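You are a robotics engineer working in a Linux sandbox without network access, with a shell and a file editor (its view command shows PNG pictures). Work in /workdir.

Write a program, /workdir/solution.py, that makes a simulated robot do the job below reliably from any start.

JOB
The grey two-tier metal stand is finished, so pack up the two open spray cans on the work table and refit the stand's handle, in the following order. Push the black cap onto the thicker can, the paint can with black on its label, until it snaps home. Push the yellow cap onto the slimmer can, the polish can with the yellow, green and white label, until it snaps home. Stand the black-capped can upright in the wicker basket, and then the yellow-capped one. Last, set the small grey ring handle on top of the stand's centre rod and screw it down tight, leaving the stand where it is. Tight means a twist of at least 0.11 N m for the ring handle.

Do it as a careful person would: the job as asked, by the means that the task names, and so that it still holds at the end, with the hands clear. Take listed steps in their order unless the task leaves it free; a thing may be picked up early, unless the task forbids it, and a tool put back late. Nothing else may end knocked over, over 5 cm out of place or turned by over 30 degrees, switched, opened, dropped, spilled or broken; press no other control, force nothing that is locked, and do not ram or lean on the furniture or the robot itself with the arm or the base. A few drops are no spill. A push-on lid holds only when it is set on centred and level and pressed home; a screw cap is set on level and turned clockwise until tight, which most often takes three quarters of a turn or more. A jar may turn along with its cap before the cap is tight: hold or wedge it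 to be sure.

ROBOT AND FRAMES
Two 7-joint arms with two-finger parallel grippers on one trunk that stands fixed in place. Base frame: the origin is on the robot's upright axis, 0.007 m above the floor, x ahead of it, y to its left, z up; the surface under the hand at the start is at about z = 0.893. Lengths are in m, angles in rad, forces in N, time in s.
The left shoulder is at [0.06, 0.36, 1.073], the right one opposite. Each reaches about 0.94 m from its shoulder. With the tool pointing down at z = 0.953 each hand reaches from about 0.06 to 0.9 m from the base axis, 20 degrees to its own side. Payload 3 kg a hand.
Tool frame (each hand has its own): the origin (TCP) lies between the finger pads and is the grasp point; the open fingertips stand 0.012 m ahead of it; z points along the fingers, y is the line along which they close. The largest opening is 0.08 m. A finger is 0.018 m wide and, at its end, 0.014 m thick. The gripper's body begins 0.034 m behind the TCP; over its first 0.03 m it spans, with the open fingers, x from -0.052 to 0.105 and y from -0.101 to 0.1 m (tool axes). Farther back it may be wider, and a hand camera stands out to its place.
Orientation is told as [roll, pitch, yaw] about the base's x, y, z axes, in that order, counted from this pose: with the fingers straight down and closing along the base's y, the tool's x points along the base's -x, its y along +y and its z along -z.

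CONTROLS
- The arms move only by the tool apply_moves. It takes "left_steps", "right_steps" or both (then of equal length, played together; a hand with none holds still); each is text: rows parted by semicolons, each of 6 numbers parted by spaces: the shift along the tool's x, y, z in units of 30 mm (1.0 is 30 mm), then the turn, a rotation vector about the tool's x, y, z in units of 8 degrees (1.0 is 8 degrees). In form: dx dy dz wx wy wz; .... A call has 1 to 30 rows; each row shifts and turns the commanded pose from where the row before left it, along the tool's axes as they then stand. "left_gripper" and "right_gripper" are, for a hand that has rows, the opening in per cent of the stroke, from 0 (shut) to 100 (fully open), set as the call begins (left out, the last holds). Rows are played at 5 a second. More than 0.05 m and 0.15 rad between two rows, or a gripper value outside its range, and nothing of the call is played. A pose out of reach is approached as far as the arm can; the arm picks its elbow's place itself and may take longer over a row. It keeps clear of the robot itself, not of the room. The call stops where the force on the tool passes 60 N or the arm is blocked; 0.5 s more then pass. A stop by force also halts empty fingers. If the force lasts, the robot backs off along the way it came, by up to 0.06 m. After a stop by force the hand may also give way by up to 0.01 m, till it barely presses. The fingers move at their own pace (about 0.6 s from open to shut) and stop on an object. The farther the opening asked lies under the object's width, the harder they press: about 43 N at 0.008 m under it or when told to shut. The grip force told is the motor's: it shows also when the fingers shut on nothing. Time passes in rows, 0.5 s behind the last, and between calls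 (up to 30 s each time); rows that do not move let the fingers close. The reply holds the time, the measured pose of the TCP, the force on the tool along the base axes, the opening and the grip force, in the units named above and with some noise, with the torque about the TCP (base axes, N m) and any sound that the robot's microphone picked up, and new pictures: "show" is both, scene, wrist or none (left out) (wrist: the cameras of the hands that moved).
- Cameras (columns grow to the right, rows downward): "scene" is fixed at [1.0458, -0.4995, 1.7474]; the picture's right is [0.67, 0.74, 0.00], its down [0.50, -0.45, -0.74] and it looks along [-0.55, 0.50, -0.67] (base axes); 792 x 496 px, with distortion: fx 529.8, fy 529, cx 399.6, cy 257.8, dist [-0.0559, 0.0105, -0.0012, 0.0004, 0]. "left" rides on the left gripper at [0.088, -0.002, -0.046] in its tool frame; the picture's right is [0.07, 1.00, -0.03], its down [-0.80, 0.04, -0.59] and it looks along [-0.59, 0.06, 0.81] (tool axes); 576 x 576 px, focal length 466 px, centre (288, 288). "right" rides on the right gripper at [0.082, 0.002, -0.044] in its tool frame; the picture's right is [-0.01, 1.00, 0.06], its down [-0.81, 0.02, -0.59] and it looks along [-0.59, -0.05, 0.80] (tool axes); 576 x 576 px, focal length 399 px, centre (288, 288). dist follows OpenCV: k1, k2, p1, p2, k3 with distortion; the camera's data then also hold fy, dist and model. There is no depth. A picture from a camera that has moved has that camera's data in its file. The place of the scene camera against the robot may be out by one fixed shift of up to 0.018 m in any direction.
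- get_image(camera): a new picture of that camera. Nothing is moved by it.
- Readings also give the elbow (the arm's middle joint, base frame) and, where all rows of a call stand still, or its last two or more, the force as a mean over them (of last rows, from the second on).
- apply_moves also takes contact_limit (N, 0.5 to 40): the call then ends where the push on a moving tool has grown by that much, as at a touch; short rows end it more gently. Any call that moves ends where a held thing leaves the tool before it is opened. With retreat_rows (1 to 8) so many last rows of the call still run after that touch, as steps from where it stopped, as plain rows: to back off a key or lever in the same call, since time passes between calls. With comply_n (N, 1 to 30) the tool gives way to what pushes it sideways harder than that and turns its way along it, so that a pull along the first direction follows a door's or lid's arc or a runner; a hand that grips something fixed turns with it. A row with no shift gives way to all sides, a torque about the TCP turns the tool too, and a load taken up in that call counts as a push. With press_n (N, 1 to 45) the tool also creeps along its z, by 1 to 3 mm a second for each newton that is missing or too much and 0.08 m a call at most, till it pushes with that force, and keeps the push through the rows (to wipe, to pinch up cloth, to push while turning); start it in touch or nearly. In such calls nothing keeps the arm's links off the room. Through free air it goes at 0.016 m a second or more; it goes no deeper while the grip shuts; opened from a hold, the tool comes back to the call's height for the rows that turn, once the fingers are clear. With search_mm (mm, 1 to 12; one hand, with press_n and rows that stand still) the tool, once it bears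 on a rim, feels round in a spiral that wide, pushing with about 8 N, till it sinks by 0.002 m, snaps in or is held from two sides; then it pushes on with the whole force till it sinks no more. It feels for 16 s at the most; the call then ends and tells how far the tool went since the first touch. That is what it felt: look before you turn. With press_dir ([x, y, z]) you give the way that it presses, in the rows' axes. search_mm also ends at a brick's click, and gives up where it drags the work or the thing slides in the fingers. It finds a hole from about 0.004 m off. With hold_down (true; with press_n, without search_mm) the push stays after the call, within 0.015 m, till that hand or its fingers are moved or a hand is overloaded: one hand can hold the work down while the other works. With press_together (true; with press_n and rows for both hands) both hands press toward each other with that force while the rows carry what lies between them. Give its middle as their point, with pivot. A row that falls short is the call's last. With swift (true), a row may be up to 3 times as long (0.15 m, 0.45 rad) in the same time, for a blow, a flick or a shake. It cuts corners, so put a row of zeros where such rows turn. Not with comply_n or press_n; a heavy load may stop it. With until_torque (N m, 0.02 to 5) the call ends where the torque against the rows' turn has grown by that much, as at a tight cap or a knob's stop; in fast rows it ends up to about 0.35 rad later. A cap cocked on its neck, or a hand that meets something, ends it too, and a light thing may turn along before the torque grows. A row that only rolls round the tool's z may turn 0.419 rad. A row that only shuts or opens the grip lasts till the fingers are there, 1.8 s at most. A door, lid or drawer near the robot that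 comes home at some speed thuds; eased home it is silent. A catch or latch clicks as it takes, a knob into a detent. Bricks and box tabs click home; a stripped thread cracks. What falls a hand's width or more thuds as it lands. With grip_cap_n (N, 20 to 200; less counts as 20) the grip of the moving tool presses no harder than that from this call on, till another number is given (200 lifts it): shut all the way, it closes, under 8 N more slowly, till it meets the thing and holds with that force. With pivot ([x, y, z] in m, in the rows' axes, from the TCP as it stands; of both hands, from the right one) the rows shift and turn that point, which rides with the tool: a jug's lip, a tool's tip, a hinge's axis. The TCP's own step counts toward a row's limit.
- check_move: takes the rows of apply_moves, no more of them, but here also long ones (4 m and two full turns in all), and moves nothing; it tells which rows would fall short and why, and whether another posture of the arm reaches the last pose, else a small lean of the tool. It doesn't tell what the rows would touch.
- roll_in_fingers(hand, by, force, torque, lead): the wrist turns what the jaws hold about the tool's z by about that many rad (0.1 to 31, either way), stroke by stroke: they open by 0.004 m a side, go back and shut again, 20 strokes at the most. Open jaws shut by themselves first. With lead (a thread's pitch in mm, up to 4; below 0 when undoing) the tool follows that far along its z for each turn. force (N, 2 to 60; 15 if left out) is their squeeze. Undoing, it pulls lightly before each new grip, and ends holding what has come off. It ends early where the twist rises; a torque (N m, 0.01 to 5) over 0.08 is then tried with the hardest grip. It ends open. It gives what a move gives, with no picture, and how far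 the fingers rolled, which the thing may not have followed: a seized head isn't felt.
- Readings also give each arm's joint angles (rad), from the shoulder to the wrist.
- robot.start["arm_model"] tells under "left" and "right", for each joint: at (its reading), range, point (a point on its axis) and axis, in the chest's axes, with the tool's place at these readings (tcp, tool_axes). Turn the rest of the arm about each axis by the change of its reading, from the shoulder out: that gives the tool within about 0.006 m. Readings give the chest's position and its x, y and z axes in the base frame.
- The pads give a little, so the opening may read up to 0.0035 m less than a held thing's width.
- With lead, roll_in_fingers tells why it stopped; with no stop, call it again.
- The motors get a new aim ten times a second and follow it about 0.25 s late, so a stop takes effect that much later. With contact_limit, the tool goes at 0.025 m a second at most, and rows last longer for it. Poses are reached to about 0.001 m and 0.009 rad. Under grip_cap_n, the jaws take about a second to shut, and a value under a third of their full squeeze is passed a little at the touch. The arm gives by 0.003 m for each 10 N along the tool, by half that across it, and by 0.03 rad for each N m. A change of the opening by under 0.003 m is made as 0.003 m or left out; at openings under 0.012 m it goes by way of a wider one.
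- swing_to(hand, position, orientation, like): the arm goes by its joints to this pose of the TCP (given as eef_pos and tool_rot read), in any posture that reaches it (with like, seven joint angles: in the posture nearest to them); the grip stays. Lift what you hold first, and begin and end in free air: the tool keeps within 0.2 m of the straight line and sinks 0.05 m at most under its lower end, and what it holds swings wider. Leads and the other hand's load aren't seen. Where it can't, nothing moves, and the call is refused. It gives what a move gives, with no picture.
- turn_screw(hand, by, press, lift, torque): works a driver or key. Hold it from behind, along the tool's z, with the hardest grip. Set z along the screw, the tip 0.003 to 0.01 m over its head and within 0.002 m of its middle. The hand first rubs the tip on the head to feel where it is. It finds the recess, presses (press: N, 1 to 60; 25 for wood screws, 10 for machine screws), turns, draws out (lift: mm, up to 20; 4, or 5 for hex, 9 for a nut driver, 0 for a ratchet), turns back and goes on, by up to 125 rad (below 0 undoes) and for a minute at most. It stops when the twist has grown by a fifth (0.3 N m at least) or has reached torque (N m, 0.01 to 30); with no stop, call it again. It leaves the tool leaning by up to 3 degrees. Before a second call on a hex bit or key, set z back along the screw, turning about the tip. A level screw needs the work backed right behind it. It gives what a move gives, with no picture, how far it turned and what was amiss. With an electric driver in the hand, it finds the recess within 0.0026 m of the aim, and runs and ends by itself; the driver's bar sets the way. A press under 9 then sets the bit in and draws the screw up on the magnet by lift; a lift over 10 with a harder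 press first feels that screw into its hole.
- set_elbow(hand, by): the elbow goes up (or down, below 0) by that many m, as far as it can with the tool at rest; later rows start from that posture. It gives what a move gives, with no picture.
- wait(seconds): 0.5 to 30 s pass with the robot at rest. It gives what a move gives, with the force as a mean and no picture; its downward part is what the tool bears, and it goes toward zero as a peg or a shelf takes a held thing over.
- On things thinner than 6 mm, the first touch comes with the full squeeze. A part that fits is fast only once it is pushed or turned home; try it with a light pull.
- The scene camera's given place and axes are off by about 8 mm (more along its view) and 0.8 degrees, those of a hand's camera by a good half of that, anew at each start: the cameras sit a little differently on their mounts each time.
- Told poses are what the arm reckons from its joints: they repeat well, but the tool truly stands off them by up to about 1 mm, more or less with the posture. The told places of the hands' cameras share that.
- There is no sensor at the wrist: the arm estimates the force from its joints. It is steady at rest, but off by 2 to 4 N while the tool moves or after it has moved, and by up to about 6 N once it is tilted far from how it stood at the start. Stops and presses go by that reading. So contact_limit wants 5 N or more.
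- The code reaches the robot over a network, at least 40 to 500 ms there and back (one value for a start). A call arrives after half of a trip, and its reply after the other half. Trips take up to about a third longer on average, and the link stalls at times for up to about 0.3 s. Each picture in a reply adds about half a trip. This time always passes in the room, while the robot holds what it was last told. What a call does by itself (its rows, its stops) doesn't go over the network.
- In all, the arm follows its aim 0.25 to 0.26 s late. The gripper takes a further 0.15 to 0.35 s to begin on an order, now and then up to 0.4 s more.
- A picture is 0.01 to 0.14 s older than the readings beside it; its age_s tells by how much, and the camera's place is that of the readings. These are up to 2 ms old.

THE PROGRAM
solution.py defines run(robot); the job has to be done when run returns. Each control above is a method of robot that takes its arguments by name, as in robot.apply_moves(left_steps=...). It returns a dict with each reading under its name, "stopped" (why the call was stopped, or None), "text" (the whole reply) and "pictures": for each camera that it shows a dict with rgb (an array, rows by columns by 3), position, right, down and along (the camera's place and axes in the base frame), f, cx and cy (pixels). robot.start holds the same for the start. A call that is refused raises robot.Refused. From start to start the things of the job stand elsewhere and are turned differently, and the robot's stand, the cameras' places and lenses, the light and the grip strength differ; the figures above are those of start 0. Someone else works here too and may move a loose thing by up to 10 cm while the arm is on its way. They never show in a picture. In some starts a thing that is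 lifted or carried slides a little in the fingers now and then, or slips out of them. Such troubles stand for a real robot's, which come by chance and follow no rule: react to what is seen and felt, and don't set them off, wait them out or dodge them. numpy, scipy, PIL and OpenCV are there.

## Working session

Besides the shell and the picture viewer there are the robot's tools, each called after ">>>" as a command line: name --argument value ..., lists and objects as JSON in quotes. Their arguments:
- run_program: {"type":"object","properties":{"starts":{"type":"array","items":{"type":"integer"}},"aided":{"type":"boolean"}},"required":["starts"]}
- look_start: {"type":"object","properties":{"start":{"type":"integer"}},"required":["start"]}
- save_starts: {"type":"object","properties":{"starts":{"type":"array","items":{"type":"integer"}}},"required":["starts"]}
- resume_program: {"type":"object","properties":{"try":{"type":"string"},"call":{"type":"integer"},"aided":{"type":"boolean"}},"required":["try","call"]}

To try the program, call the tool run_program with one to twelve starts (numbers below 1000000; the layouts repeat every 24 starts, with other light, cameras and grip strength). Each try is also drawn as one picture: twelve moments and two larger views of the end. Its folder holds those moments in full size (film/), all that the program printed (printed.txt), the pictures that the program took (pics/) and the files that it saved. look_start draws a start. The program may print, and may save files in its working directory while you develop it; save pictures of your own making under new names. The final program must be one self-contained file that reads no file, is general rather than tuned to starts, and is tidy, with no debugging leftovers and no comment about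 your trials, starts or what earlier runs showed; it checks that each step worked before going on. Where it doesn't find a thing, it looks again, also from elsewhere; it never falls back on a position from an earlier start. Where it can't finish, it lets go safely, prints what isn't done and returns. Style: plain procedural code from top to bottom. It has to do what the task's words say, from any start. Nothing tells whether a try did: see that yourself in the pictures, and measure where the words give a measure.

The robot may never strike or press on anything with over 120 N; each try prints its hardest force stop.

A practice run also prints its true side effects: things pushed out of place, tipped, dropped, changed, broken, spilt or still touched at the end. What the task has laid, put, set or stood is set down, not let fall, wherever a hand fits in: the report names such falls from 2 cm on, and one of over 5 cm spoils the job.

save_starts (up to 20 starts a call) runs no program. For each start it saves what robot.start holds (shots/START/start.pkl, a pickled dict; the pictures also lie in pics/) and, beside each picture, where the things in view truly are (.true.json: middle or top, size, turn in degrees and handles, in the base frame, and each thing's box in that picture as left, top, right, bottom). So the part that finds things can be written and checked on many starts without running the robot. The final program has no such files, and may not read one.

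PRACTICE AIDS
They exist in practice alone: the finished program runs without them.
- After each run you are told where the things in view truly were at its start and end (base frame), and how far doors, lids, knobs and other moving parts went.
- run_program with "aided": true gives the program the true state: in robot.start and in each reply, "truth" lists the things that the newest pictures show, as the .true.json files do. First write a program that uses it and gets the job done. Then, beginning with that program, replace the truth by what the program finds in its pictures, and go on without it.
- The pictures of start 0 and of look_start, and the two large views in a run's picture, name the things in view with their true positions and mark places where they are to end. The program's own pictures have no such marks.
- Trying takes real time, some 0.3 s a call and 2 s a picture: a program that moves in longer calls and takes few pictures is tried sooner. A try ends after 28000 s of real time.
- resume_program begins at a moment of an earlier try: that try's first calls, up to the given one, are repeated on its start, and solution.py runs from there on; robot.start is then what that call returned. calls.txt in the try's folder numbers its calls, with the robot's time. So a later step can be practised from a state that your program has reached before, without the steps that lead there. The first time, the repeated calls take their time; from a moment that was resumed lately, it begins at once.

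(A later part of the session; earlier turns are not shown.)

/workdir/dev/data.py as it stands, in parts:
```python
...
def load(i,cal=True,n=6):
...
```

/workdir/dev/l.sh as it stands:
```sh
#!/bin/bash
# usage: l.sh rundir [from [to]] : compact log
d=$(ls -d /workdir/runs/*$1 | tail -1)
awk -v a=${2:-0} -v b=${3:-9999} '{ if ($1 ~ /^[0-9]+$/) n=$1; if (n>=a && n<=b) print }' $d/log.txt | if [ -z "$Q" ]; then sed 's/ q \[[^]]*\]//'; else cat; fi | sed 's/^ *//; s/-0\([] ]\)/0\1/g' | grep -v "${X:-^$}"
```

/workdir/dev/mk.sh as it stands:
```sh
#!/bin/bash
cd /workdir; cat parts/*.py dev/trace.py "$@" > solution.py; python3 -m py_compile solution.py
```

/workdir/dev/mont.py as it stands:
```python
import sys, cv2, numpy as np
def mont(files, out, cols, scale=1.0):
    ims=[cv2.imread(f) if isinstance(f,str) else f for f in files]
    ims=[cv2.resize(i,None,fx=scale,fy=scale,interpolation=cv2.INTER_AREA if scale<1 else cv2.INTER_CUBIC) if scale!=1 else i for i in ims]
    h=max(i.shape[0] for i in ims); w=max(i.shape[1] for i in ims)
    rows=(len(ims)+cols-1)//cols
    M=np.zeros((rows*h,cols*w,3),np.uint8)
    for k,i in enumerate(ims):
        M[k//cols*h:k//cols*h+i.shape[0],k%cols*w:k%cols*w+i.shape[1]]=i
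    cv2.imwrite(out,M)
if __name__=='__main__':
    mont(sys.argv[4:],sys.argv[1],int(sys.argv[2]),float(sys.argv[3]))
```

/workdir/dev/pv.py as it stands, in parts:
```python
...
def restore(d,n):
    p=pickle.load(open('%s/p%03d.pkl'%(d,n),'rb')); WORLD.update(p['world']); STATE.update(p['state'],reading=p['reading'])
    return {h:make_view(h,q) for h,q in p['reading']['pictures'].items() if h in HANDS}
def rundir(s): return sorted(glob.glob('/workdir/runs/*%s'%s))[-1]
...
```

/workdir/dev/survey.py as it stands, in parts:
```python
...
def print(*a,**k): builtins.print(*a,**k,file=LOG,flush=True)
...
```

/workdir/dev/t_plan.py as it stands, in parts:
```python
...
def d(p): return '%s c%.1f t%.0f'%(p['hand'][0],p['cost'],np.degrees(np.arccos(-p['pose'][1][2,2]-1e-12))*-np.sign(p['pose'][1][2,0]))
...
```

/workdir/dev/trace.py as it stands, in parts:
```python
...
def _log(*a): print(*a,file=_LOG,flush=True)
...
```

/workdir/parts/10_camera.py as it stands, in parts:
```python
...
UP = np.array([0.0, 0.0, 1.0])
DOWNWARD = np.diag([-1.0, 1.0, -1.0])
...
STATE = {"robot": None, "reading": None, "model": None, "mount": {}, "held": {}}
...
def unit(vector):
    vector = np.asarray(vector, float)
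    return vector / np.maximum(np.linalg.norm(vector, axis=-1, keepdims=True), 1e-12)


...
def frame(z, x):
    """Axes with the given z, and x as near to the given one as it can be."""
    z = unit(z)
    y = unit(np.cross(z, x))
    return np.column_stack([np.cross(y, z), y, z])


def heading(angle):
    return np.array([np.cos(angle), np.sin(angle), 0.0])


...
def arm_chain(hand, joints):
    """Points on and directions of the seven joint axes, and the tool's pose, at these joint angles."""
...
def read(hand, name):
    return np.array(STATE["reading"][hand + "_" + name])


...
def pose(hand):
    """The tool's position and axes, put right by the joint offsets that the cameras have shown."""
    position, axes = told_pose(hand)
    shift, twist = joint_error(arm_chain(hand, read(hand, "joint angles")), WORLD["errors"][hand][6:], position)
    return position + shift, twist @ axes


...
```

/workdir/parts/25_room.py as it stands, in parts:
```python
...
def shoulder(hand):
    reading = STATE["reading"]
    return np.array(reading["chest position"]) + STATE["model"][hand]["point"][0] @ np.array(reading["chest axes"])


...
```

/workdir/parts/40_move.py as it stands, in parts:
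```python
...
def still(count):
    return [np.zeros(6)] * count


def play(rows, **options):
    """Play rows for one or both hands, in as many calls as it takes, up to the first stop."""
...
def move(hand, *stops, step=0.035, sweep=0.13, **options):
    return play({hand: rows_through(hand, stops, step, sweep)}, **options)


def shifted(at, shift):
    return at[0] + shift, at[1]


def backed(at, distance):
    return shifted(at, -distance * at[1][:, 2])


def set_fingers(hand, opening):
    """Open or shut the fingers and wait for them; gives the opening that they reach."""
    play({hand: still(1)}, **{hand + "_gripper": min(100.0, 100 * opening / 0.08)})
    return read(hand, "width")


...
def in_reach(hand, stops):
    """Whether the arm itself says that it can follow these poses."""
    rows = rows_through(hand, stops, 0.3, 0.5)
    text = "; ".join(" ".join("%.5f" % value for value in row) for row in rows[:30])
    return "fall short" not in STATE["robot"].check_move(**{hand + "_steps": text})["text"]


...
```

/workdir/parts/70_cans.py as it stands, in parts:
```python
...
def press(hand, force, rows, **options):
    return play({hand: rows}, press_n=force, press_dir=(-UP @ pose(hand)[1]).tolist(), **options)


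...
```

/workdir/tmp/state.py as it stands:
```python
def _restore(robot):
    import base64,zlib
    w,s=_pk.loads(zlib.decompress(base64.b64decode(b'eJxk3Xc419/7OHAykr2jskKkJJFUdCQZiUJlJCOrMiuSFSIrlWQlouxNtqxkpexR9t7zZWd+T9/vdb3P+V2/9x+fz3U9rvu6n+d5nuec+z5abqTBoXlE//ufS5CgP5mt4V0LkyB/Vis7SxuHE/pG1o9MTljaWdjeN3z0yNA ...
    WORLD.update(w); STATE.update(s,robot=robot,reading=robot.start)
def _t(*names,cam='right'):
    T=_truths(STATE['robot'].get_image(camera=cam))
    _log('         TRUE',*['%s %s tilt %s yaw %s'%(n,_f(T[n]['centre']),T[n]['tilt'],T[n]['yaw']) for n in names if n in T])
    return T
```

```bash
cd /workdir && ls runs; du -sh runs; dev/l.sh 019_start47 20 70 | cut -c1-220; echo; dev/l.sh 021_start47 | cut -c1-250
```

```text
003_start0
004_start0
005_start0
006_start0
007_start0
008_start0
009_start0
010_start0
011_start0
012_start1
012_start10
013_start0
013_start1
013_start10
013_start11
013_start2
013_start3
013_start4
013_start5
013_start6
013_start7
013_start8
013_start9
014_start36
014_start37
014_start38
014_start39
014_start40
014_start41
014_start42
014_start43
014_start44
014_start45
014_start46
014_start47
015_start0
015_start46
016_start0
016_start46
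017_start0
018_start46
019_start36
019_start44
019_start47
020_start47
021_start47
1.1G	runs
20 t79 touch_down<cap_can r [835 -73 1096] [0 -30 14] F [0 -1 2] Tz-0.10 w68.0 STOP 9 (right hand): touch
21 t80 check_load<touch_down<cap_can r [835 -73 1096] [0 -30 14] F [0 -1 2] Tz-0.11 w68.0
22 t84 press<cap_can r [834 -73 1095] [1 -32 14] F [4 -1 44] Tz-0.14 w68.0 heard: snap
23 t86 press<cap_can r [836 -73 1095] [0 -30 14] F [-1 0 1] Tz-0.21 w68.0
24 t87 set_fingers<let_go<cap_can r [836 -74 1095] [0 -30 15] F [-1 0 0] Tz-0.13 w79.8
25 t89 let_go<cap_can r [798 -84 1163] [0 -30 15] F [0 0 0] Tz-0.18 w79.8
remember: black capped can [835 -73 904] m0.89 s1.034 err[1.6 0.9 -0.2] tilt 0.0/0 
26 t90 look<check_standing<cap_can r [797 -84 1163] [0 -30 15] F [0 0 0] Tz-0.24 w79.8
remember: black capped can [833 -75 904] m0.82 s1.034 err[-0.4 0.4 -0.2] tilt 0.0/0 
grip_plans: yellow cap n6 r c0.4 t15 r c0.4 t15 
grip_plans: yellow cap n6 r c0.4 t15 r c0.4 t15 
grip_plans: yellow cap n6 r c0.4 t15 r c0.4 t15 
28 t94 go<travel<take r [433 38 1015] [0 -15 45] F [0 0 0] Tz-0.24 w79.8
29 t95 look<take<fetch_cap r [433 38 1015] [0 -15 45] F [1 0 0] Tz-0.24 w79.8
remember: yellow cap [449 53 904] m1.00 s0.982 err[1.0 0.5 -0.7] tilt 0.0/0 
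30 t96 go<take<fetch_cap r [436 41 1000] [0 -15 44] F [-2 -1 0] Tz-0.12 w79.8
31 t99 go<take<fetch_cap r [450 54 932] [0 -15 45] F [0 0 2] Tz-0.17 w79.8
32 t101 set_fingers<take<fetch_cap r [450 54 932] [0 -15 45] F [-1 -2 6] Tz-0.20 w51.3
33 t102 go<lift<fetch_cap r [450 54 946] [0 -15 45] F [1 0 -2] Tz-0.16 w51.3
35 t107 go<travel<over_can r [625 134 1156] [0 -15 45] F [0 0 0] Tz-0.11 w51.3
36 t108 look<over_can<cap_can r [625 133 1156] [0 -15 45] F [0 0 0] Tz-0.13 w51.3
measure_load: 0.009889898079484606 [0.2 -0.6 33.4] sup [1.] | yellow cap [631 139 1123] m1.00 s0.982 err[5.9 6.3 -5.1] tilt 1.6/0 
remember: yellow can [624 135 904] m0.87 s0.982 err[0.4 0.8 -0.5] tilt 0.0/0 
37 t110 go<cap_can r [618 130 1136] [0 -14 45] F [0 -1 1] Tz-0.03 w54.7
38 t111 cap_can r [619 130 1113] [0 -13 45] F [-1 -1 1] Tz-0.06 w56.2
39 t114 touch_down<cap_can r [620 130 1098] [1 -14 45] F [0 1 4] Tz0.01 w56.2
40 t117 press<cap_can r [621 131 1095] [0 -15 45] F [6 3 42] Tz-0.15 w56.2 heard: snap
41 t119 press<cap_can r [620 130 1096] [0 -14 45] F [0 1 -1] Tz-0.12 w56.2
42 t120 set_fingers<let_go<cap_can r [620 130 1095] [0 -13 45] F [0 1 1] Tz-0.04 w80.2
43 t122 let_go<cap_can r [607 116 1173] [0 -13 45] F [1 0 0] Tz-0.16 w80.2
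remember: yellow capped can [624 135 904] m0.87 s0.982 err[0.4 0.8 -0.5] tilt 0.0/0 
44 t123 look<check_standing<cap_can r [607 117 1173] [0 -13 45] F [0 0 0] Tz-0.18 w80.2
remember: yellow capped can [618 129 904] m0.95 s0.982 err[-0.1 0.8 -0.5] tilt 0.0/0 
46 t128 go<travel<point_camera r [582 -420 1322] [4 1 -50] F [0 0 0] Tz-0.21 w80.2
47 t129 look<measure_basket<pack_can r [582 -420 1322] [4 1 -50] F [0 0 0] Tz-0.21 w80.2
49 t132 go<travel<point_camera r [687 -462 1294] [-2 14 -114] F [-1 0 0] Tz0.00 w80.2
50 t133 look<measure_basket<pack_can r [686 -462 1294] [-2 14 -113] F [-1 0 0] Tz-0.01 w80.2
52 t140 go<travel<point_camera r [688 -518 1312] [-11 2 84] F [0 0 1] Tz0.05 w80.2
53 t142 go<travel<point_camera r [690 -530 1316] [-7 12 124] F [0 0 0] Tz-0.06 w80.2
54 t143 look<measure_basket<pack_can r [689 -530 1316] [-7 12 124] F [0 0 0] Tz-0.04 w80.2
56 t148 go<travel<point_camera r [568 -532 1339] [3 1 9] F [0 0 0] Tz-0.16 w80.2
57 t148 look<measure_basket<pack_can r [568 -532 1339] [3 1 9] F [0 0 0] Tz-0.13 w80.2
remember: basket [672 -494 920] m1.00 s0.948 err[0.3 -1.1 -2.2] tilt 5.3/6 
grip_plans: black capped can n3 r c0.6 t30 r c0.6 t30 
59 t153 go<travel<take r [791 -84 1172] [0 -30 15] F [-1 0 0] Tz-0.10 w80.2
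60 t154 look<take<pack_can r [791 -85 1172] [0 -30 15] F [-1 0 0] Tz-0.12 w80.2
remember: black capped can [832 -75 904] m0.82 s1.034 err[-0.7 0.3 -0.2] tilt 0.0/0 
61 t155 go<take<pack_can r [799 -84 1158] [0 -30 15] F [-1 0 0] Tz-0.12 w80.2
62 t158 go<take<pack_can r [833 -74 1096] [0 -30 15] F [-1 -1 0] Tz0.00 w80.2
63 t160 set_fingers<take<pack_can r [833 -75 1096] [0 -30 15] F [-1 -1 0] Tz-0.01 w68.0
64 t161 go<lift<pack_can r [832 -74 1110] [0 -30 15] F [0 0 -2] Tz-0.11 w68.0 heard: pop
66 t168 go<travel<set_down r [697 -410 1135] [-5 -27 4] F [-1 0 2] Tz-0.18 w68.0
67 t172 touch_down<set_down<pack_can r [698 -410 1098] [-4 -27 4] F [0 -1 2] Tz0.02 w68.0
ERROR the black capped can found nothing to stand on
cpu 44

TRUE black can [833 -75 997] tilt 0 yaw 140.0 black cap [833 -75 1084] tilt 0 yaw 109.0
[ 0.8325 -0.074   1.0954] 0.0005106889278497082
1 t160 _run r [833 -74 1096] [0 -30 15] F [-1 -1 0] Tz0.01 w74.1
TRUE black can [833 -75 997] tilt 0 yaw 140.0 black cap [833 -75 1084] tilt 0 yaw 109.0
2 t161 _run r [833 -74 1096] [0 -30 15] F [-1 -1 0] Tz0.00 w71.1
TRUE black can [833 -75 997] tilt 0 yaw 140.0 black cap [833 -75 1084] tilt 0 yaw 109.0
3 t163 _run r [833 -74 1096] [0 -30 15] F [-1 -1 0] Tz0.01 w68.0
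TRUE black can [833 -75 997] tilt 0 yaw 140.0 black cap [833 -75 1084] tilt 0 yaw 109.0
4 t164 _run r [833 -74 1096] [0 -30 15] F [-1 -1 0] Tz-0.01 w68.0
TRUE black can [833 -75 997] tilt 0 yaw 140.0 black cap [833 -75 1084] tilt 0 yaw 109.0
5 t167 _run r [833 -74 1097] [0 -30 15] F [0 1 2] Tz-0.28 w68.0 heard: pop
cpu 1
```

```bash
cd /workdir && cat > tmp/x.py <<'EOF'
def _row(h,shift=(0,0,0),rot=(0,0,0)):
    R=pose(h)[1]; return np.r_[np.array(shift)@R/0.03, np.array(rot)@R/np.radians(8)]
def _resnap(h,home):
    move(h,shifted(home,UP*0.004),step=0.003)
    press(h,45,still(12)); set_fingers(h,0.08); press(h,1,still(1)); move(h,home,step=0.003); move(h,home,step=0.003)
def _try(h,home,tag,row,n):
    _log('--',tag); set_fingers(h,0.0)
    for k in range(n):
        r=play({h:[row]+still(2)})
        if 'pop' in r['text']:
            _t('black can','black cap','yellow can','yellow cap')
            play({h:[-row]*(k+1)+still(1)})
            press(h,45,still(12)); press(h,3,still(10)); set_fingers(h,0.08)
            return
    play({h:[-row]*n+still(1)}); set_fingers(h,0.08)
def _run(robot):
    _restore(robot); h='right'; home=pose(h)
    _try(h,home,'still',np.zeros(6),2)
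    _try(h,home,'down',_row(h,-UP*0.0007),3)
    _try(h,home,'side y',_row(h,home[1][:,1]*0.001),3)
    _try(h,home,'side x',_row(h,unit(home[1][:,0]*[1,1,0])*0.001),3)
    _try(h,home,'spin',_row(h,rot=UP*0.03),2)
    _try(h,home,'up',_row(h,UP*0.0002),10)
    _t('black can','black cap')
EOF
dev/mk.sh tmp/state.py tmp/x.py
```

```text
(no output)
```

>>> resume_program --try "019_start47" --call 62 --aided true

```text
start 47: the program ran to its end; ended at 221 s after 44 calls; force stops 0; side effects: spray paint/cap is still touched; picture: runs/022_start47/film.png
truly, at the start (base frame, m): spray can middle [0.833, -0.074, 0.997], turned 140.0 degrees; furniture polish can middle [0.624, 0.134, 1.002], turned 23.0 degrees; wicker basket top [0.672, -0.492, 0.93], turned 77.0 degrees; two-tier stand middle [0.563, 0.419, 1.055], turned 97.0 degrees; white paint lid middle [0.808, 0.234, 1.002], turned 85.0 degrees
truly, at the end (base frame, m): spray can middle [0.832, -0.074, 0.997], turned 142.0 degrees; furniture polish can middle [0.618, 0.128, 1.002], turned 22.0 degrees; two-tier stand middle [0.563, 0.419, 1.055], turned 97.0 degrees; lid middle [0.832, -0.074, 1.085], turned 110.0 degrees; lid middle [0.618, 0.128, 1.094], turned 60.0 degrees; white paint lid middle [0.808, 0.234, 1.002], turned 85.0 degrees; wooden plaque middle [1.089, -0.215, 0.914], turned 59.0 degrees; zip bag middle [1.032, 0.136, 0.908], its own corners [[1.135, 0.067, 0.914], [1.091, 0.245, 0.914], [0.929, 0.205, 0.913], [0.974, 0.026, 0.913]], 100% lying open; white paint tin middle [0.808, 0.234, 0.952], turned 85.0 degrees; pillar candle middle [1.085, -0.378, 0.965], turned 128.0 degrees
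```

```bash
cd /workdir && dev/l.sh 022_start47 | cut -c1-200
```

```text
-- still
1 t160 set_fingers<_try<_run r [833 -75 1096] [0 -30 15] F [-1 -1 0] Tz-0.01 w68.0
2 t161 _try<_run r [833 -74 1096] [0 -30 15] F [-1 -1 0] Tz-0.03 w68.0
3 t162 _try<_run r [833 -74 1096] [0 -30 15] F [-1 -1 0] Tz-0.02 w68.0
4 t164 _try<_run r [833 -74 1096] [0 -30 15] F [-1 -1 0] Tz-0.03 w68.0
5 t165 set_fingers<_try<_run r [833 -74 1096] [0 -30 15] F [-1 -1 0] Tz0.00 w79.8
-- down
6 t167 set_fingers<_try<_run r [833 -75 1096] [0 -30 15] F [-1 -1 0] Tz-0.02 w68.0
7 t168 _try<_run r [833 -74 1096] [0 -30 15] F [-1 -1 0] Tz-0.03 w68.0
8 t169 _try<_run r [833 -74 1096] [0 -30 15] F [0 -1 2] Tz-0.02 w68.0
9 t170 _try<_run r [833 -74 1096] [0 -30 15] F [0 -1 4] Tz-0.03 w68.0
10 t172 _try<_run r [832 -74 1096] [0 -30 15] F [-1 -1 0] Tz-0.03 w68.0
11 t173 set_fingers<_try<_run r [832 -75 1096] [0 -30 15] F [-1 -1 0] Tz0.00 w79.8
-- side y
12 t175 set_fingers<_try<_run r [832 -75 1096] [0 -30 15] F [-1 -1 0] Tz-0.02 w68.0
13 t176 _try<_run r [832 -73 1096] [0 -30 15] F [0 -1 1] Tz0.01 w68.0 heard: pop
TRUE black can [833 -75 997] tilt 0 yaw 140.0 black cap [833 -74 1084] tilt 0 yaw 109.0 yellow can [618 128 1002] tilt 0 yaw 22.0 yellow cap [618 128 1094] tilt 0 yaw 60.0
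14 t177 _try<_run r [832 -75 1096] [0 -30 15] F [0 -1 0] Tz0.00 w68.0
15 t180 press<_try<_run r [833 -74 1095] [0 -32 15] F [-1 -3 43] Tz0.05 w68.0 heard: snap
16 t183 press<_try<_run r [834 -74 1095] [0 -31 15] F [0 -1 3] Tz-0.07 w68.0
17 t184 set_fingers<_try<_run r [833 -74 1092] [0 -30 15] F [-1 0 0] Tz-0.15 w79.8
-- side x
18 t186 set_fingers<_try<_run r [833 -74 1092] [0 -30 15] F [-1 0 0] Tz-0.17 w68.0
19 t187 _try<_run r [833 -75 1092] [0 -30 15] F [0 0 0] Tz-0.16 w68.0 heard: pop
TRUE black can [832 -75 997] tilt 0 yaw 140.0 black cap [832 -75 1084] tilt 0 yaw 109.0 yellow can [618 128 1002] tilt 0 yaw 22.0 yellow cap [618 128 1094] tilt 0 yaw 60.0
20 t188 _try<_run r [833 -74 1092] [0 -30 15] F [0 -1 0] Tz-0.10 w68.0
21 t191 press<_try<_run r [833 -74 1091] [0 -31 15] F [4 -3 46] Tz-0.08 w68.0 heard: snap
22 t194 press<_try<_run r [835 -73 1091] [0 -30 15] F [-2 0 3] Tz-0.19 w68.0
23 t195 set_fingers<_try<_run r [835 -74 1089] [0 -30 15] F [0 0 2] Tz-0.17 w79.8
-- spin
24 t197 set_fingers<_try<_run r [834 -74 1089] [0 -30 15] F [0 1 3] Tz-0.17 w68.0
25 t198 _try<_run r [834 -74 1089] [0 -30 16] F [-1 -1 2] Tz-0.12 w68.0
26 t200 _try<_run r [834 -74 1089] [0 -30 18] F [-2 0 3] Tz-0.18 w68.0
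27 t201 _try<_run r [834 -74 1088] [0 -30 15] F [0 -1 2] Tz0.00 w68.0 heard: pop
28 t202 set_fingers<_try<_run r [834 -74 1088] [0 -30 15] F [-1 0 1] Tz-0.08 w79.8 heard: snap
-- up
29 t204 set_fingers<_try<_run r [834 -74 1088] [0 -30 15] F [-1 0 2] Tz-0.24 w68.0 heard: pop
30 t205 _try<_run r [834 -74 1088] [0 -30 15] F [0 -1 0] Tz-0.20 w68.0
31 t206 _try<_run r [834 -74 1088] [0 -30 15] F [0 -1 0] Tz-0.19 w68.0
32 t208 _try<_run r [834 -74 1088] [0 -30 15] F [0 -1 0] Tz-0.20 w68.0
33 t209 _try<_run r [834 -74 1088] [0 -30 15] F [0 -1 0] Tz-0.20 w68.0
34 t210 _try<_run r [834 -74 1088] [0 -30 15] F [0 -1 0] Tz-0.20 w68.0
35 t211 _try<_run r [834 -74 1090] [0 -30 15] F [0 0 0] Tz-0.24 w68.0
36 t212 _try<_run r [834 -74 1090] [0 -30 15] F [0 0 1] Tz-0.24 w68.0
37 t214 _try<_run r [834 -74 1090] [0 -30 15] F [0 0 1] Tz-0.24 w68.0
38 t215 _try<_run r [834 -74 1090] [0 -30 15] F [0 0 1] Tz-0.24 w68.0
39 t216 _try<_run r [834 -74 1090] [0 -30 15] F [0 0 0] Tz-0.24 w68.0
40 t219 _try<_run r [834 -74 1090] [0 -30 15] F [1 1 3] Tz-0.24 w68.0
41 t221 set_fingers<_try<_run r [834 -74 1090] [0 -30 15] F [0 0 -1] Tz-0.21 w79.8
TRUE black can [832 -74 997] tilt 0 yaw 142.0 black cap [832 -74 1085] tilt 0 yaw 110.0
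cpu 1
```

```bash
cd /workdir && cat dev/data.py dev/t_plan.py; cd dev; python3 - <<'EOF'
import pickle,glob,numpy as np
np.set_printoptions(precision=3,suppress=True,linewidth=200)
for i in list(range(12))+list(range(36,48)):
    w=pickle.load(open('/workdir/tmp/world%d.pkl'%i,'rb'))
    W=w[0] if isinstance(w,tuple) else w
    T=W['things']; b=T['basket']
    print(i,b['position'][:2],'yaw %.0f'%(np.degrees(np.arctan2(b['axes'][1,0],b['axes'][0,0]))%180),b['scale'],'B',T['black can']['position'][:2],'%.2f'%T['black can']['scale'][2],'Y',T['yellow can']['position'][:2],'%.2f'%T['yellow can']['scale'][2])
s=pickle.load(open(glob.glob('/workdir/shots/*/start.pkl')[0],'rb'))
for k,v in s['arm_model']['right'].items(): print(k,np.array(v).tolist())
print(s['arm_model']['left']['range'])
EOF
```

```text
import pickle,glob,sys,os,numpy as np,time,cv2
sys.path.insert(0,'/workdir/dev')
from mont import mont
np.set_printoptions(precision=4,suppress=True,linewidth=200)
def src(upto='99'):
    return [f for f in sorted(glob.glob('/workdir/parts/*.py')) if os.path.basename(f)[:2]<=upto]
for f in src(): exec(compile(open(f).read(),f,'exec'))
STARTS=list(range(12))+list(range(36,48))
def truths(out):
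    T={}
    for t in sum([o.get('truth',[]) for o in out],[]):
        n=t['name']
        if n=='lid': n='black cap' if t['size'][2]/t['size'][0]<0.85 else 'yellow cap'
        if 'top' in t: n='floor'
        T[{'spray can':'black can','furniture polish can':'yellow can','two-tier stand':'stand','wicker basket':'basket','ring handle':'ring','white paint lid':'tin'}.get(n,n)]=t
    return T
def load(i,cal=True,n=6):
    out=pickle.load(open(glob.glob('/workdir/runs/01[34]_start%d/survey.pkl'%i)[0],'rb'))
    WORLD.update(table=0.9,errors={h:np.zeros(13) for h in HANDS},things={},grey={},lost={})
    STATE['model']={h:{k:np.array(v) for k,v in out[0]['arm_model'][h].items()} for h in HANDS}
    if cal: WORLD.update({k:v for k,v in pickle.load(open('/workdir/tmp/cal%d.pkl'%i,'rb')).items() if k in('table','errors')})
    V=[]
    for o in out[:n]:
        STATE['reading']=o; V+=[make_view(h,o['pictures'][h]) for h in HANDS]
    return V,truths(out),out
def crop(v,X,half,scale=3,pts=None,cols=None):
    c=project(v,np.array(X,float)); M=np.array([[scale,0,(half-c[0])*scale],[0,scale,(half-c[1])*scale]])
    im=cv2.warpAffine(np.clip(v['rgb'][:,:,::-1],0,255).astype(np.uint8),M,(int(2*half*scale),)*2,flags=cv2.INTER_CUBIC)
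    if pts is not None:
        for k,q in enumerate(project(v,pts)): cv2.circle(im,tuple(np.round(M@np.r_[q,1]).astype(int).tolist()),1,(0,0,255) if cols is None else cols[k],-1)
    return np.ascontiguousarray(im[::-1,::-1])
def true_thing(T,n,Z):
    t=T[n]; c=np.array(t['centre'])
    if n=='ring':
        a=unit(heading(np.radians(t['yaw']+90))+UP*0.087)
        return make_thing(n,np.r_[(c-0.0065*a)[:2],Z+0.0058],frame(np.cross(a,np.cross(UP,a)),a))
    sc=1.0 if n in('stand','tin') else T[n.replace('cap','can')]['size'][2]/SHAPES[n.replace('cap','can')]['height']
    return make_thing(n,[c[0],c[1],Z],scale=sc)
def draw(th,v,px=260):
    pts,pix,nor,share=outline(th,v)
    P=to_base(th,pts); lo,hi=pix.min(0),pix.max(0); half=(hi-lo).max()/2*1.2
    X=to_base(th,(pts.min(0)+pts.max(0))/2)
    return cv2.resize(crop(v,X,half,px/2/half,P),(px,px))
def old_view(run,pat):
    f=glob.glob('/workdir/runs/%s*/v*%s*.pkl'%(run,pat))[0]
    (h,p),=pickle.load(open(f,'rb'))['pictures'].items()
    return make_view(h,p)
from data import *
import data
def world(i):
    f='/workdir/tmp/world%d.pkl'%i
    if not os.path.exists(f):
        V,T,out=load(i,cal=False); STATE['reading']=out[0]
        def sv():
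            STATE['reading']=out[5]; return V[2:]
        data.survey=sv; first_look()
        pickle.dump((WORLD,{k:v for k,v in STATE.items()},T),open(f,'wb'))
    w,s,T=pickle.load(open(f,'rb')); WORLD.update(w); STATE.update(s); return T
def d(p): return '%s c%.1f t%.0f'%(p['hand'][0],p['cost'],np.degrees(np.arccos(-p['pose'][1][2,2]-1e-12))*-np.sign(p['pose'][1][2,0]))
if __name__=='__main__':
  for i in eval(sys.argv[1]):
    T=world(i); s='%2d '%i; t=time.time()
    s+=' '.join('%.2f/%.1f'%(th['merit'],np.linalg.norm(th['position'][:2]-true_thing(T,n,0)['position'][:2])*1e3) for n,th in WORLD['things'].items() if n not in('tin','basket'))
    for c in('black','yellow'):
        p=capping_plans(c)
        if p: s+=' | cap '+d(p[0])
        else:
            th=known(c+' can'); goals=[dict(th,position=sp) for sp in free_spots(th)]
            p=grip_plans(th,goals,HANDS,(-75,-60,-45,-30,30,45,60,75)); s+=' | STAGE '+(d(p[0])+str(p[0]['goal']['position'][:2]) if p else 'NONE')
    s+=' rod %.3f'%arm_shape('left',to_base(known('stand'),UP*0.367),DOWNWARD)[1]
    print(s,'%.1fs'%(time.time()-t),flush=True)
0 [ 0.587 -0.272] yaw 3 [0.991 0.98  0.94 ] B [ 0.857 -0.112] 1.02 Y [0.666 0.191] 1.05
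1 [ 0.764 -0.521] yaw 76 [1.072 1.08  1.055] B [0.89  0.032] 1.02 Y [0.772 0.085] 0.92
2 [ 0.657 -0.566] yaw 64 [1.065 1.128 0.964] B [ 0.906 -0.229] 1.04 Y [ 0.89  -0.093] 1.00
3 [ 0.544 -0.359] yaw 174 [1.022 0.942 0.977] B [ 0.934 -0.139] 0.97 Y [ 0.798 -0.046] 1.01
4 [ 0.627 -0.322] yaw 1 [1.02  1.015 1.022] B [ 0.903 -0.186] 0.99 Y [0.787 0.168] 0.91
5 [ 0.72  -0.557] yaw 94 [0.952 1.099 1.012] B [0.674 0.029] 0.94 Y [0.838 0.018] 1.04
6 [ 0.61  -0.329] yaw 6 [0.939 0.938 1.026] B [ 0.875 -0.064] 1.07 Y [0.659 0.17 ] 1.06
7 [ 0.54  -0.308] yaw 4 [0.997 0.955 0.997] B [ 0.875 -0.101] 1.02 Y [0.647 0.089] 0.98
8 [ 0.681 -0.478] yaw 103 [1.083 1.101 1.041] B [ 0.748 -0.086] 0.94 Y [0.861 0.021] 1.00
9 [ 0.705 -0.487] yaw 72 [1.02  1.079 1.034] B [ 0.719 -0.046] 1.00 Y [ 0.876 -0.024] 0.95
10 [ 0.68 -0.32] yaw 6 [0.955 0.946 0.947] B [ 0.962 -0.26 ] 1.05 Y [ 0.937 -0.026] 1.06
11 [ 0.713 -0.49 ] yaw 76 [1.021 1.089 0.952] B [ 0.689 -0.026] 0.96 Y [0.93  0.053] 1.00
36 [ 0.58  -0.589] yaw 73 [0.955 1.038 1.009] B [ 0.882 -0.224] 0.96 Y [0.687 0.069] 1.00
37 [ 0.646 -0.564] yaw 76 [0.955 1.064 1.015] B [0.895 0.044] 1.08 Y [0.71  0.105] 0.97
38 [ 0.624 -0.651] yaw 86 [0.947 1.064 1.03 ] B [ 0.973 -0.248] 0.99 Y [0.809 0.014] 1.01
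39 [ 0.55 -0.36] yaw 179 [0.989 0.976 1.07 ] B [ 0.597 -0.017] 0.99 Y [0.836 0.026] 1.05
40 [ 0.599 -0.4  ] yaw 173 [0.941 0.98  1.093] B [ 0.866 -0.4  ] 0.98 Y [ 0.891 -0.173] 0.96
41 [ 0.604 -0.36 ] yaw 177 [1.016 0.953 1.022] B [ 0.779 -0.07 ] 1.06 Y [ 0.876 -0.051] 0.93
42 [ 0.604 -0.575] yaw 94 [1.048 1.045 0.962] B [ 0.616 -0.03 ] 0.96 Y [ 0.896 -0.128] 1.00
43 [ 0.555 -0.305] yaw 1 [0.996 1.017 1.02 ] B [ 0.862 -0.07 ] 1.00 Y [ 0.641 -0.046] 1.00
44 [ 0.583 -0.334] yaw 4 [1.064 1.037 0.947] B [ 0.794 -0.012] 1.03 Y [ 0.641 -0.128] 1.05
45 [ 0.555 -0.428] yaw 176 [0.991 1.02  0.98 ] B [ 0.895 -0.17 ] 0.99 Y [ 0.774 -0.252] 0.91
46 [ 0.559 -0.38 ] yaw 176 [1.001 0.987 1.019] B [ 0.7  -0.18] 0.93 Y [ 0.742 -0.078] 1.00
47 [ 0.673 -0.494] yaw 77 [0.94  1.046 0.937] B [ 0.833 -0.074] 1.04 Y [0.624 0.135] 0.98
at [0.16842, -0.13683, 0.10315, 1.47742, 0.01449, 1.80031, 0.27349]
range [[-2.86234, 2.86234], [-1.72788, 1.72788], [-2.86234, 2.86234], [0.10472, 3.03687], [-2.86234, 2.86234], [-0.57596, 3.12414], [-3.64774, 2.07694]]
point [[0.06, -0.36, 0.0], [0.06, -0.36, 0.0], [0.0175, -0.3672, 0.313], [0.0962, -0.3452, 0.3242], [0.4378, -0.2481, 0.4919], [0.4378, -0.2481, 0.4919], [0.5225, -0.2242, 0.3849]]
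axis [[0.0, 0.0, 1.0], [-0.1676, 0.9859, 0.0], [-0.1346, -0.0229, 0.9906], [-0.2672, 0.9635, -0.014], [0.9375, 0.2633, 0.2275], [-0.2704, 0.9627, 0.0001], [0.0, 0.0001, -1.0]]
slides [False, False, False, False, False, False, False]
tcp [0.5225, -0.2242, 0.2849]
tool_axes [[-1.0, -0.0003, 0.0], [-0.0003, 1.0, 0.0001], [0.0, 0.0001, -1.0]]
[[-2.86234, 2.86234], [-1.72788, 1.72788], [-2.86234, 2.86234], [0.10472, 3.03687], [-2.86234, 2.86234], [-0.57596, 3.12414], [-3.64774, 2.07694]]
```

```bash
cd /workdir && cat > tmp/x.py <<'EOF'
def _run(robot):
    _restore(robot); h='right'; out=[]
    move(h,backed(pose(h),0.12))
    move(h,(np.array([0.65,-0.2,1.3]),DOWNWARD))
    for p in [(0.58,-0.36,1.2),(0.72,-0.5,1.2)]:
        for az in (0,45,90,120,-45,-90):
            az=np.radians(az); p=np.array(p)
            move(h,(p+[-0.05,0,0.1],DOWNWARD))
            at=(p,frame(heading(az)*np.sin(1.36)-UP*np.cos(1.36),UP))
            ok=in_reach(h,[at])
            if ok: r=move(h,(p+UP*0.1,at[1]),at,show='scene' if abs(abs(az)-np.pi/2)<0.01 else 'none'); out.append((az,at,r))
            else: _log('no',p,az)
    _pk.dump(out,open('out.pkl','wb'))
EOF
dev/mk.sh tmp/state.py tmp/x.py
```

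```text
(no output)
```

>>> resume_program --try "019_start47" --call 62 --aided true

```text
start 47: the program ran to its end; ended at 305 s after 45 calls; force stops 0; side effects: none; picture: runs/023_start47/film.png
truly, at the start (base frame, m): spray can middle [0.833, -0.074, 0.997], turned 140.0 degrees; furniture polish can middle [0.624, 0.134, 1.002], turned 23.0 degrees; wicker basket top [0.672, -0.492, 0.93], turned 77.0 degrees; two-tier stand middle [0.563, 0.419, 1.055], turned 97.0 degrees; white paint lid middle [0.808, 0.234, 1.002], turned 85.0 degrees
truly, at the end (base frame, m): spray can middle [0.833, -0.075, 0.997], turned 140.0 degrees; furniture polish can middle [0.618, 0.128, 1.002], turned 22.0 degrees; wicker basket top [0.672, -0.492, 0.93], turned 77.0 degrees; two-tier stand middle [0.563, 0.419, 1.055], turned 97.0 degrees; wicker basket middle [0.676, -0.488, 0.983], turned 77.0 degrees; plastic scraper middle [0.617, -0.521, 0.919], turned 87.0 degrees
```

```bash
cd /workdir && Q=1 dev/l.sh 023_start47 | cut -c1-200
```

```text
1 t160 _run r [775 -90 1200] [0 -30 15] F [0 0 -1] Tz-0.23 w80.2 q [1 4 3 14 -2 9 2]
2 t162 _run r [650 -200 1301] [0 0 0] F [0 -1 0] Tz-0.05 w80.2 q [0 3 3 11 -1 17 3]
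3 t164 _run r [530 -359 1300] [0 0 0] F [1 0 0] Tz-0.08 w80.2 q [-1 -2 1 17 0 16 0]
5 t170 _run r [572 -359 1301] [-45 56 129] F [-2 -1 0] Tz-0.17 w80.2 q [1 -6 -2 25 -5 0 -23]
6 t174 _run r [579 -359 1201] [-1 78 178] F [-3 -1 -1] Tz-0.39 w80.2 q [10 -8 -10 25 -24 4 -13]
7 t181 _run r [537 -361 1285] [-5 -10 26] F [0 -1 -1] Tz-0.17 w80.2 q [9 -5 -7 19 -4 14 -2]
8 t182 _run r [530 -362 1299] [0 0 0] F [0 -1 -1] Tz-0.09 w80.2 q [8 -3 -7 17 -2 17 2]
10 t189 _run r [580 -359 1267] [-1 78 -136] F [-3 -1 -1] Tz-0.46 w80.2 q [9 -8 -8 24 10 4 15]
11 t190 _run r [580 -359 1200] [-1 78 -137] F [-3 0 -1] Tz-0.68 w80.2 q [10 -8 -10 25 11 3 13]
12 t197 _run r [530 -360 1300] [0 0 0] F [-1 0 0] Tz-0.06 w80.2 q [8 -3 -6 17 -2 17 2]
14 t203 _run r [579 -359 1201] [0 78 -90] F [-3 1 -1] Tz-0.55 w80.2 q [7 2 -12 20 13 20 10]
15 t208 _run r [531 -360 1300] [0 0 0] F [1 0 1] Tz-0.18 w80.2 q [8 -3 -7 17 -2 17 2]
17 t213 _run r [579 -360 1201] [1 79 -60] F [-3 0 -2] Tz-0.55 w80.2 q [3 6 -9 15 12 25 8]
18 t218 _run r [531 -360 1300] [0 0 0] F [0 -1 -1] Tz-0.09 w80.2 q [9 -3 -7 17 -2 17 2]
20 t224 _run r [580 -359 1267] [-1 78 134] F [-2 -4 1] Tz0.03 w80.2 q [9 -5 -5 24 -17 12 -13]
21 t226 _run r [579 -359 1200] [-1 78 134] F [-2 -5 2] Tz-0.01 w80.2 q [8 -4 -5 25 -17 12 -11]
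22 t232 _run r [531 -360 1300] [0 0 0] F [0 -2 -2] Tz-0.20 w80.2 q [9 -3 -7 17 -2 17 2]
24 t238 _run r [579 -361 1200] [1 78 91] F [-1 -5 1] Tz-0.32 w80.2 q [9 1 -5 20 -12 18 -10]
25 t243 _run r [669 -499 1299] [0 0 0] F [0 0 -1] Tz-0.01 w80.2 q [3 4 -8 10 3 18 -4]
27 t250 _run r [713 -500 1300] [-46 56 129] F [-1 0 0] Tz-0.28 w80.2 q [11 -2 -12 21 4 0 -33]
28 t252 _run r [720 -500 1200] [-1 78 179] F [-2 -2 -1] Tz-0.21 w80.2 q [17 -4 -19 22 -2 -5 -33]
29 t259 _run r [676 -501 1286] [-5 -10 25] F [-1 -1 -1] Tz-0.18 w80.2 q [6 2 -10 14 3 14 -8]
30 t261 _run r [669 -502 1300] [0 0 0] F [0 -2 -1] Tz-0.01 w80.2 q [4 5 -10 10 4 18 -4]
32 t268 _run r [720 -500 1268] [0 78 -135] F [-4 -1 -1] Tz-0.61 w80.2 q [5 2 -11 18 16 13 13]
33 t269 _run r [720 -500 1201] [1 78 -134] F [-3 -1 -2] Tz-0.50 w80.2 q [5 3 -10 19 17 14 12]
34 t275 _run r [671 -502 1301] [0 0 0] F [0 -1 0] Tz-0.11 w80.2 q [4 5 -10 10 4 18 -4]
36 t279 _run r [690 -500 1300] [28 20 -34] F [-1 1 0] Tz-0.16 w80.2 q [-2 8 -6 5 11 22 5] right hand out of reach, approached as far as the arm can: row 11 (row 11: the arm is stretched; short by 0.00
37 t283 _run r [669 -500 1301] [0 -1 0] F [1 -1 0] Tz-0.06 w80.2 q [4 4 -9 10 4 18 -4]
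in_reach: NO 
no [ 0.72 -0.5   1.2 ] 2.0943951023931953
39 t284 _run r [670 -499 1301] [0 -1 0] F [0 -1 0] Tz-0.13 w80.2 q [4 4 -9 10 4 18 -4]
41 t291 _run r [720 -500 1267] [0 78 135] F [-2 -4 0] Tz-0.08 w80.2 q [6 0 -7 19 -17 7 -13]
42 t292 _run r [719 -501 1201] [-1 78 134] F [-3 -4 2] Tz0.06 w80.2 q [6 0 -7 20 -18 7 -11]
43 t299 _run r [670 -500 1300] [0 0 0] F [1 -1 0] Tz-0.09 w80.2 q [3 4 -8 10 3 18 -4]
45 t305 _run r [721 -500 1200] [-1 78 88] F [-1 -5 3] Tz-0.28 w80.2 q [7 5 -8 16 -10 13 -13]
cpu 1
```

```bash
cd /workdir && ls runs/023_start47/pics runs/023_start47/film; python3 - <<'EOF'
import cv2,glob,numpy as np
fs=sorted(glob.glob('/workdir/runs/023_start47/pics/*scene.png'))
ims=[cv2.imread(f) for f in fs][-4:]
cv2.imwrite('/workdir/tmp/a.png',np.vstack([np.hstack(ims[:2]),np.hstack(ims[2:4])]))
EOF
```

```text
runs/023_start47/film:
00_155s.png
01_164s.png
02_174s.png
03_203s.png
04_218s.png
05_232s.png
06_238s.png
07_252s.png
08_268s.png
09_299s.png
10_305s.png
11_305s.png

runs/023_start47/pics:
097_scene.json
097_scene.png
109_scene.json
109_scene.png
123_scene.json
123_scene.png
133_scene.json
133_scene.png
```

View /workdir/tmp/a.png

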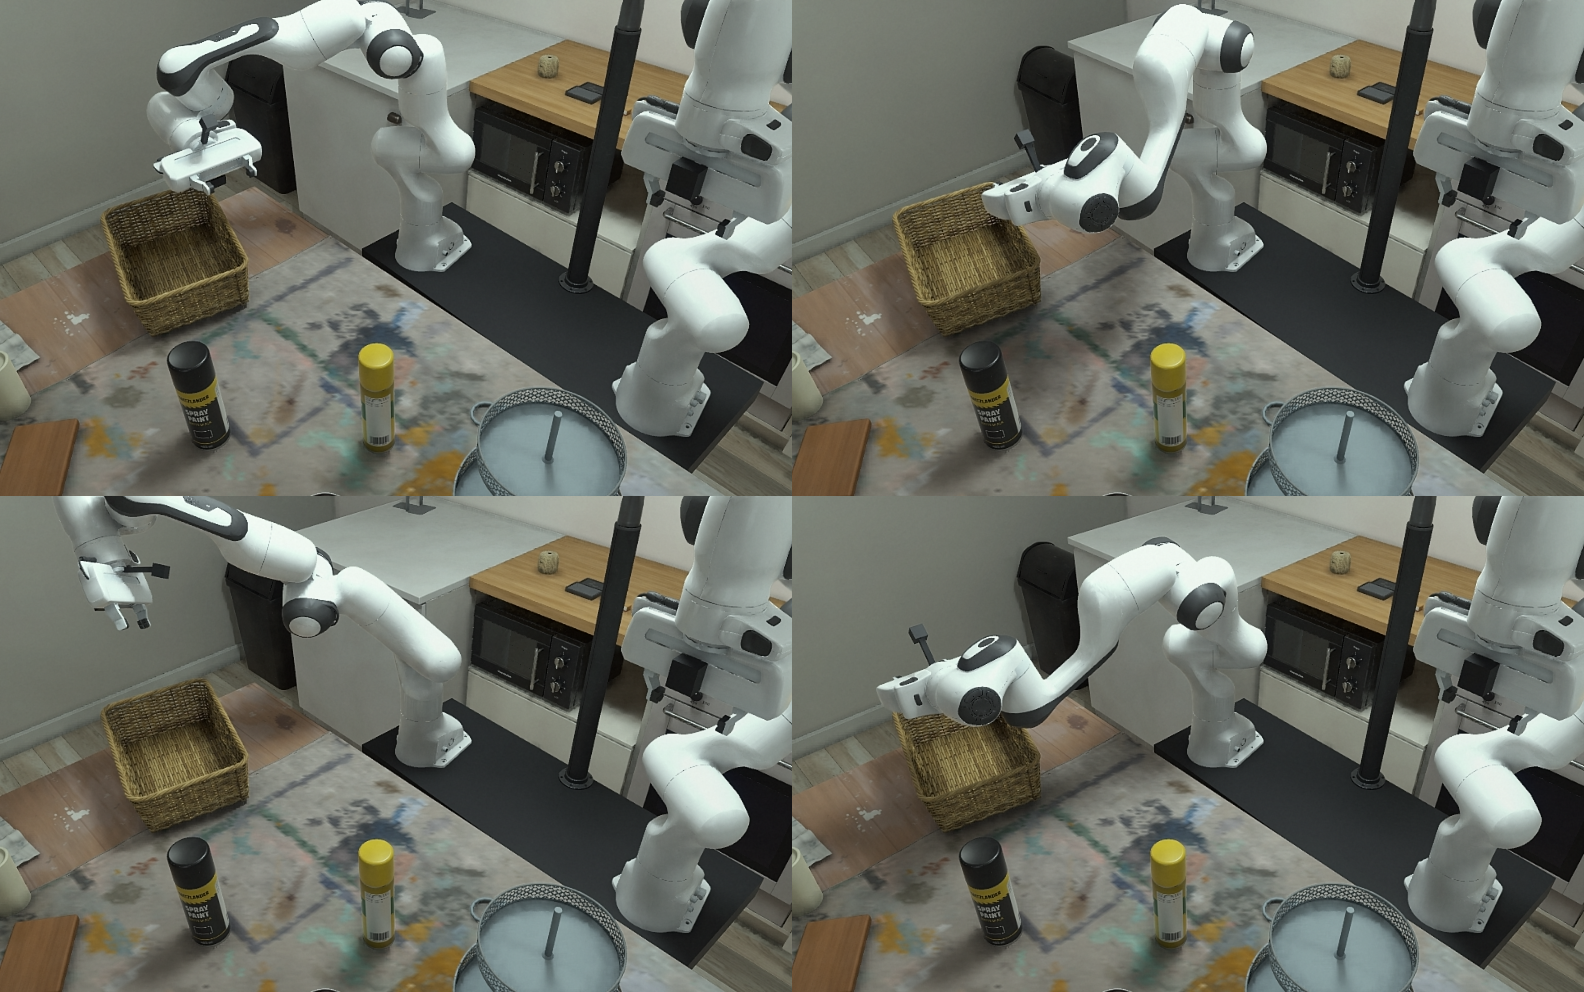

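```bash
cd /workdir
cd dev && cat > t_arm.py <<'EOF'
from pv import *
restore(rundir('019_start47'),60)
def dot(a,b): return np.sum(a*b,axis=-1,keepdims=True)
def post(hand,P,A,w0=0.7):
    upper, lower, start = 0.3266, 0.3928, shoulder(hand)
    along=A[...,2]; back=P-0.207*along
    outward=unit((back-start)*[1,1,0])
    carried=outward-(along-UP)*dot(outward,along)/(1-along[...,2:])
    off=carried
    for _ in range(4):
        wrist=back-0.088*off
        span=np.linalg.norm(wrist-start,axis=-1,keepdims=True); line=(wrist-start)/span
        side=unit(np.cross(UP,line)); over=np.cross(line,side)
        dip=np.arccos(np.clip((span**2+lower**2-upper**2)/(2*span*lower),-1,1))
        elbow=wrist-lower*(line*np.cos(dip)-over*np.sin(dip))
        f=line*np.cos(dip+0.212)-over*np.sin(dip+0.212)
        across=f-dot(f,along)*along
        off=unit(across+carried*np.maximum(w0-np.linalg.norm(across,axis=-1,keepdims=True),0))
    q6=np.arctan2(dot(f,off),dot(f,along)); ax6=np.cross(off,along)
    q5=np.arctan2(dot(np.cross(side,ax6),f),dot(side,ax6))
    q7=np.arctan2(dot(np.cross(off,-A[...,0]),along),dot(off,-A[...,0]))
    return elbow,wrist,np.r_[q5,q6,q7]
if __name__=='__main__':
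  for az,at,r in pickle.load(open(rundir('023_start47')+'/out.pkl','rb')):
    STATE['reading']=r; q=read('right','joint angles'); ch=arm_chain('right',q)
    e,w,qq=post('right',*pose('right'))
    print(np.round(np.degrees(az)),at[0],'elbow',np.round((e-ch[0][3])*1e3),'wrist',np.round((w-ch[0][5])*1e3),np.round(qq,2),q[4:])
EOF
python3 t_arm.py
```

```text
0.0 [ 0.58 -0.36  1.2 ] elbow [ -4. 200.  69.] wrist [13. 84. 61.] [-0.01 -0.17 -3.13] [-2.426  0.433 -1.267]
45.0 [ 0.58 -0.36  1.2 ] elbow [  8. 218.  78.] wrist [ 6. -2. 14.] [1.65 0.99 1.1 ] [1.112 0.307 1.264]
90.0 [ 0.58 -0.36  1.2 ] elbow [-17. -34.   3.] wrist [-1. -0. -2.] [1.19 1.84 1.02] [1.286 1.951 0.988]
120.0 [ 0.58 -0.36  1.2 ] elbow [-33. -69.  18.] wrist [ -6.  -6. -10.] [0.98 2.28 0.94] [1.244 2.532 0.803]
-45.0 [ 0.58 -0.36  1.2 ] elbow [-20.  67.   7.] wrist [2. 1. 2.] [-1.64  1.   -1.1 ] [-1.744  1.208 -1.122]
-90.0 [ 0.58 -0.36  1.2 ] elbow [ 4. -9. -0.] wrist [1. 0. 0.] [-1.19  1.83 -1.02] [-1.166  1.799 -1.035]
0.0 [ 0.72 -0.5   1.2 ] elbow [ -5. 111.  29.] wrist [ 34.  29. 158.] [0.85 0.04 2.24] [-0.216 -0.513 -3.348]
45.0 [ 0.72 -0.5   1.2 ] elbow [-27. -51.   7.] wrist [1. 0. 1.] [1.52 1.17 1.16] [1.698 1.363 1.168]
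90.0 [ 0.72 -0.5   1.2 ] elbow [-8.  3. 13.] wrist [-1. -4. -3.] [0.63 2.09 0.53] [1.108 2.201 0.49 ]
-45.0 [ 0.72 -0.5   1.2 ] elbow [-1. -7.  0.] wrist [-1.  1. -3.] [-1.76  0.67 -1.18] [-1.813  0.651 -1.072]
-90.0 [ 0.72 -0.5   1.2 ] elbow [  4. -72.  12.] wrist [ 3. -1.  6.] [-1.34  1.59 -1.19] [-1.028  1.346 -1.265]
```

```bash
cd /workdir && python3 - <<'EOF'
import cv2,glob,numpy as np,pickle
fs=sorted(glob.glob('/workdir/runs/023_start47/pics/*scene.png'))
ims=[cv2.imread(f) for f in fs][-4:]
def c(im,x,y,h=80): return cv2.resize(im[max(y-h,0):max(y-h,0)+2*h,x-h:x+h],(480,480),interpolation=cv2.INTER_CUBIC)
cv2.imwrite('/workdir/tmp/a.png',np.vstack([np.hstack([c(ims[0],205,130),c(ims[1],260,180),c(ims[0],712,150)]),np.hstack([c(ims[2],110,70),c(ims[3],150,190),c(cv2.imread('/workdir/start0/pics/000_scene.png'),400,80)])]))
s=pickle.load(open(glob.glob('/workdir/shots/*/start.pkl')[0],'rb'))
print(s['arm_model']['left']['axis'])
EOF
```

```text
[[0.0, 0.0, -1.0], [0.2463, 0.9692, 0.0], [0.2011, -0.0511, -0.9782], [0.3901, 0.9202, 0.0321], [-0.8585, 0.3762, -0.3486], [0.4019, 0.9157, -0.0015], [0.001, 0.0013, 1.0]]
```

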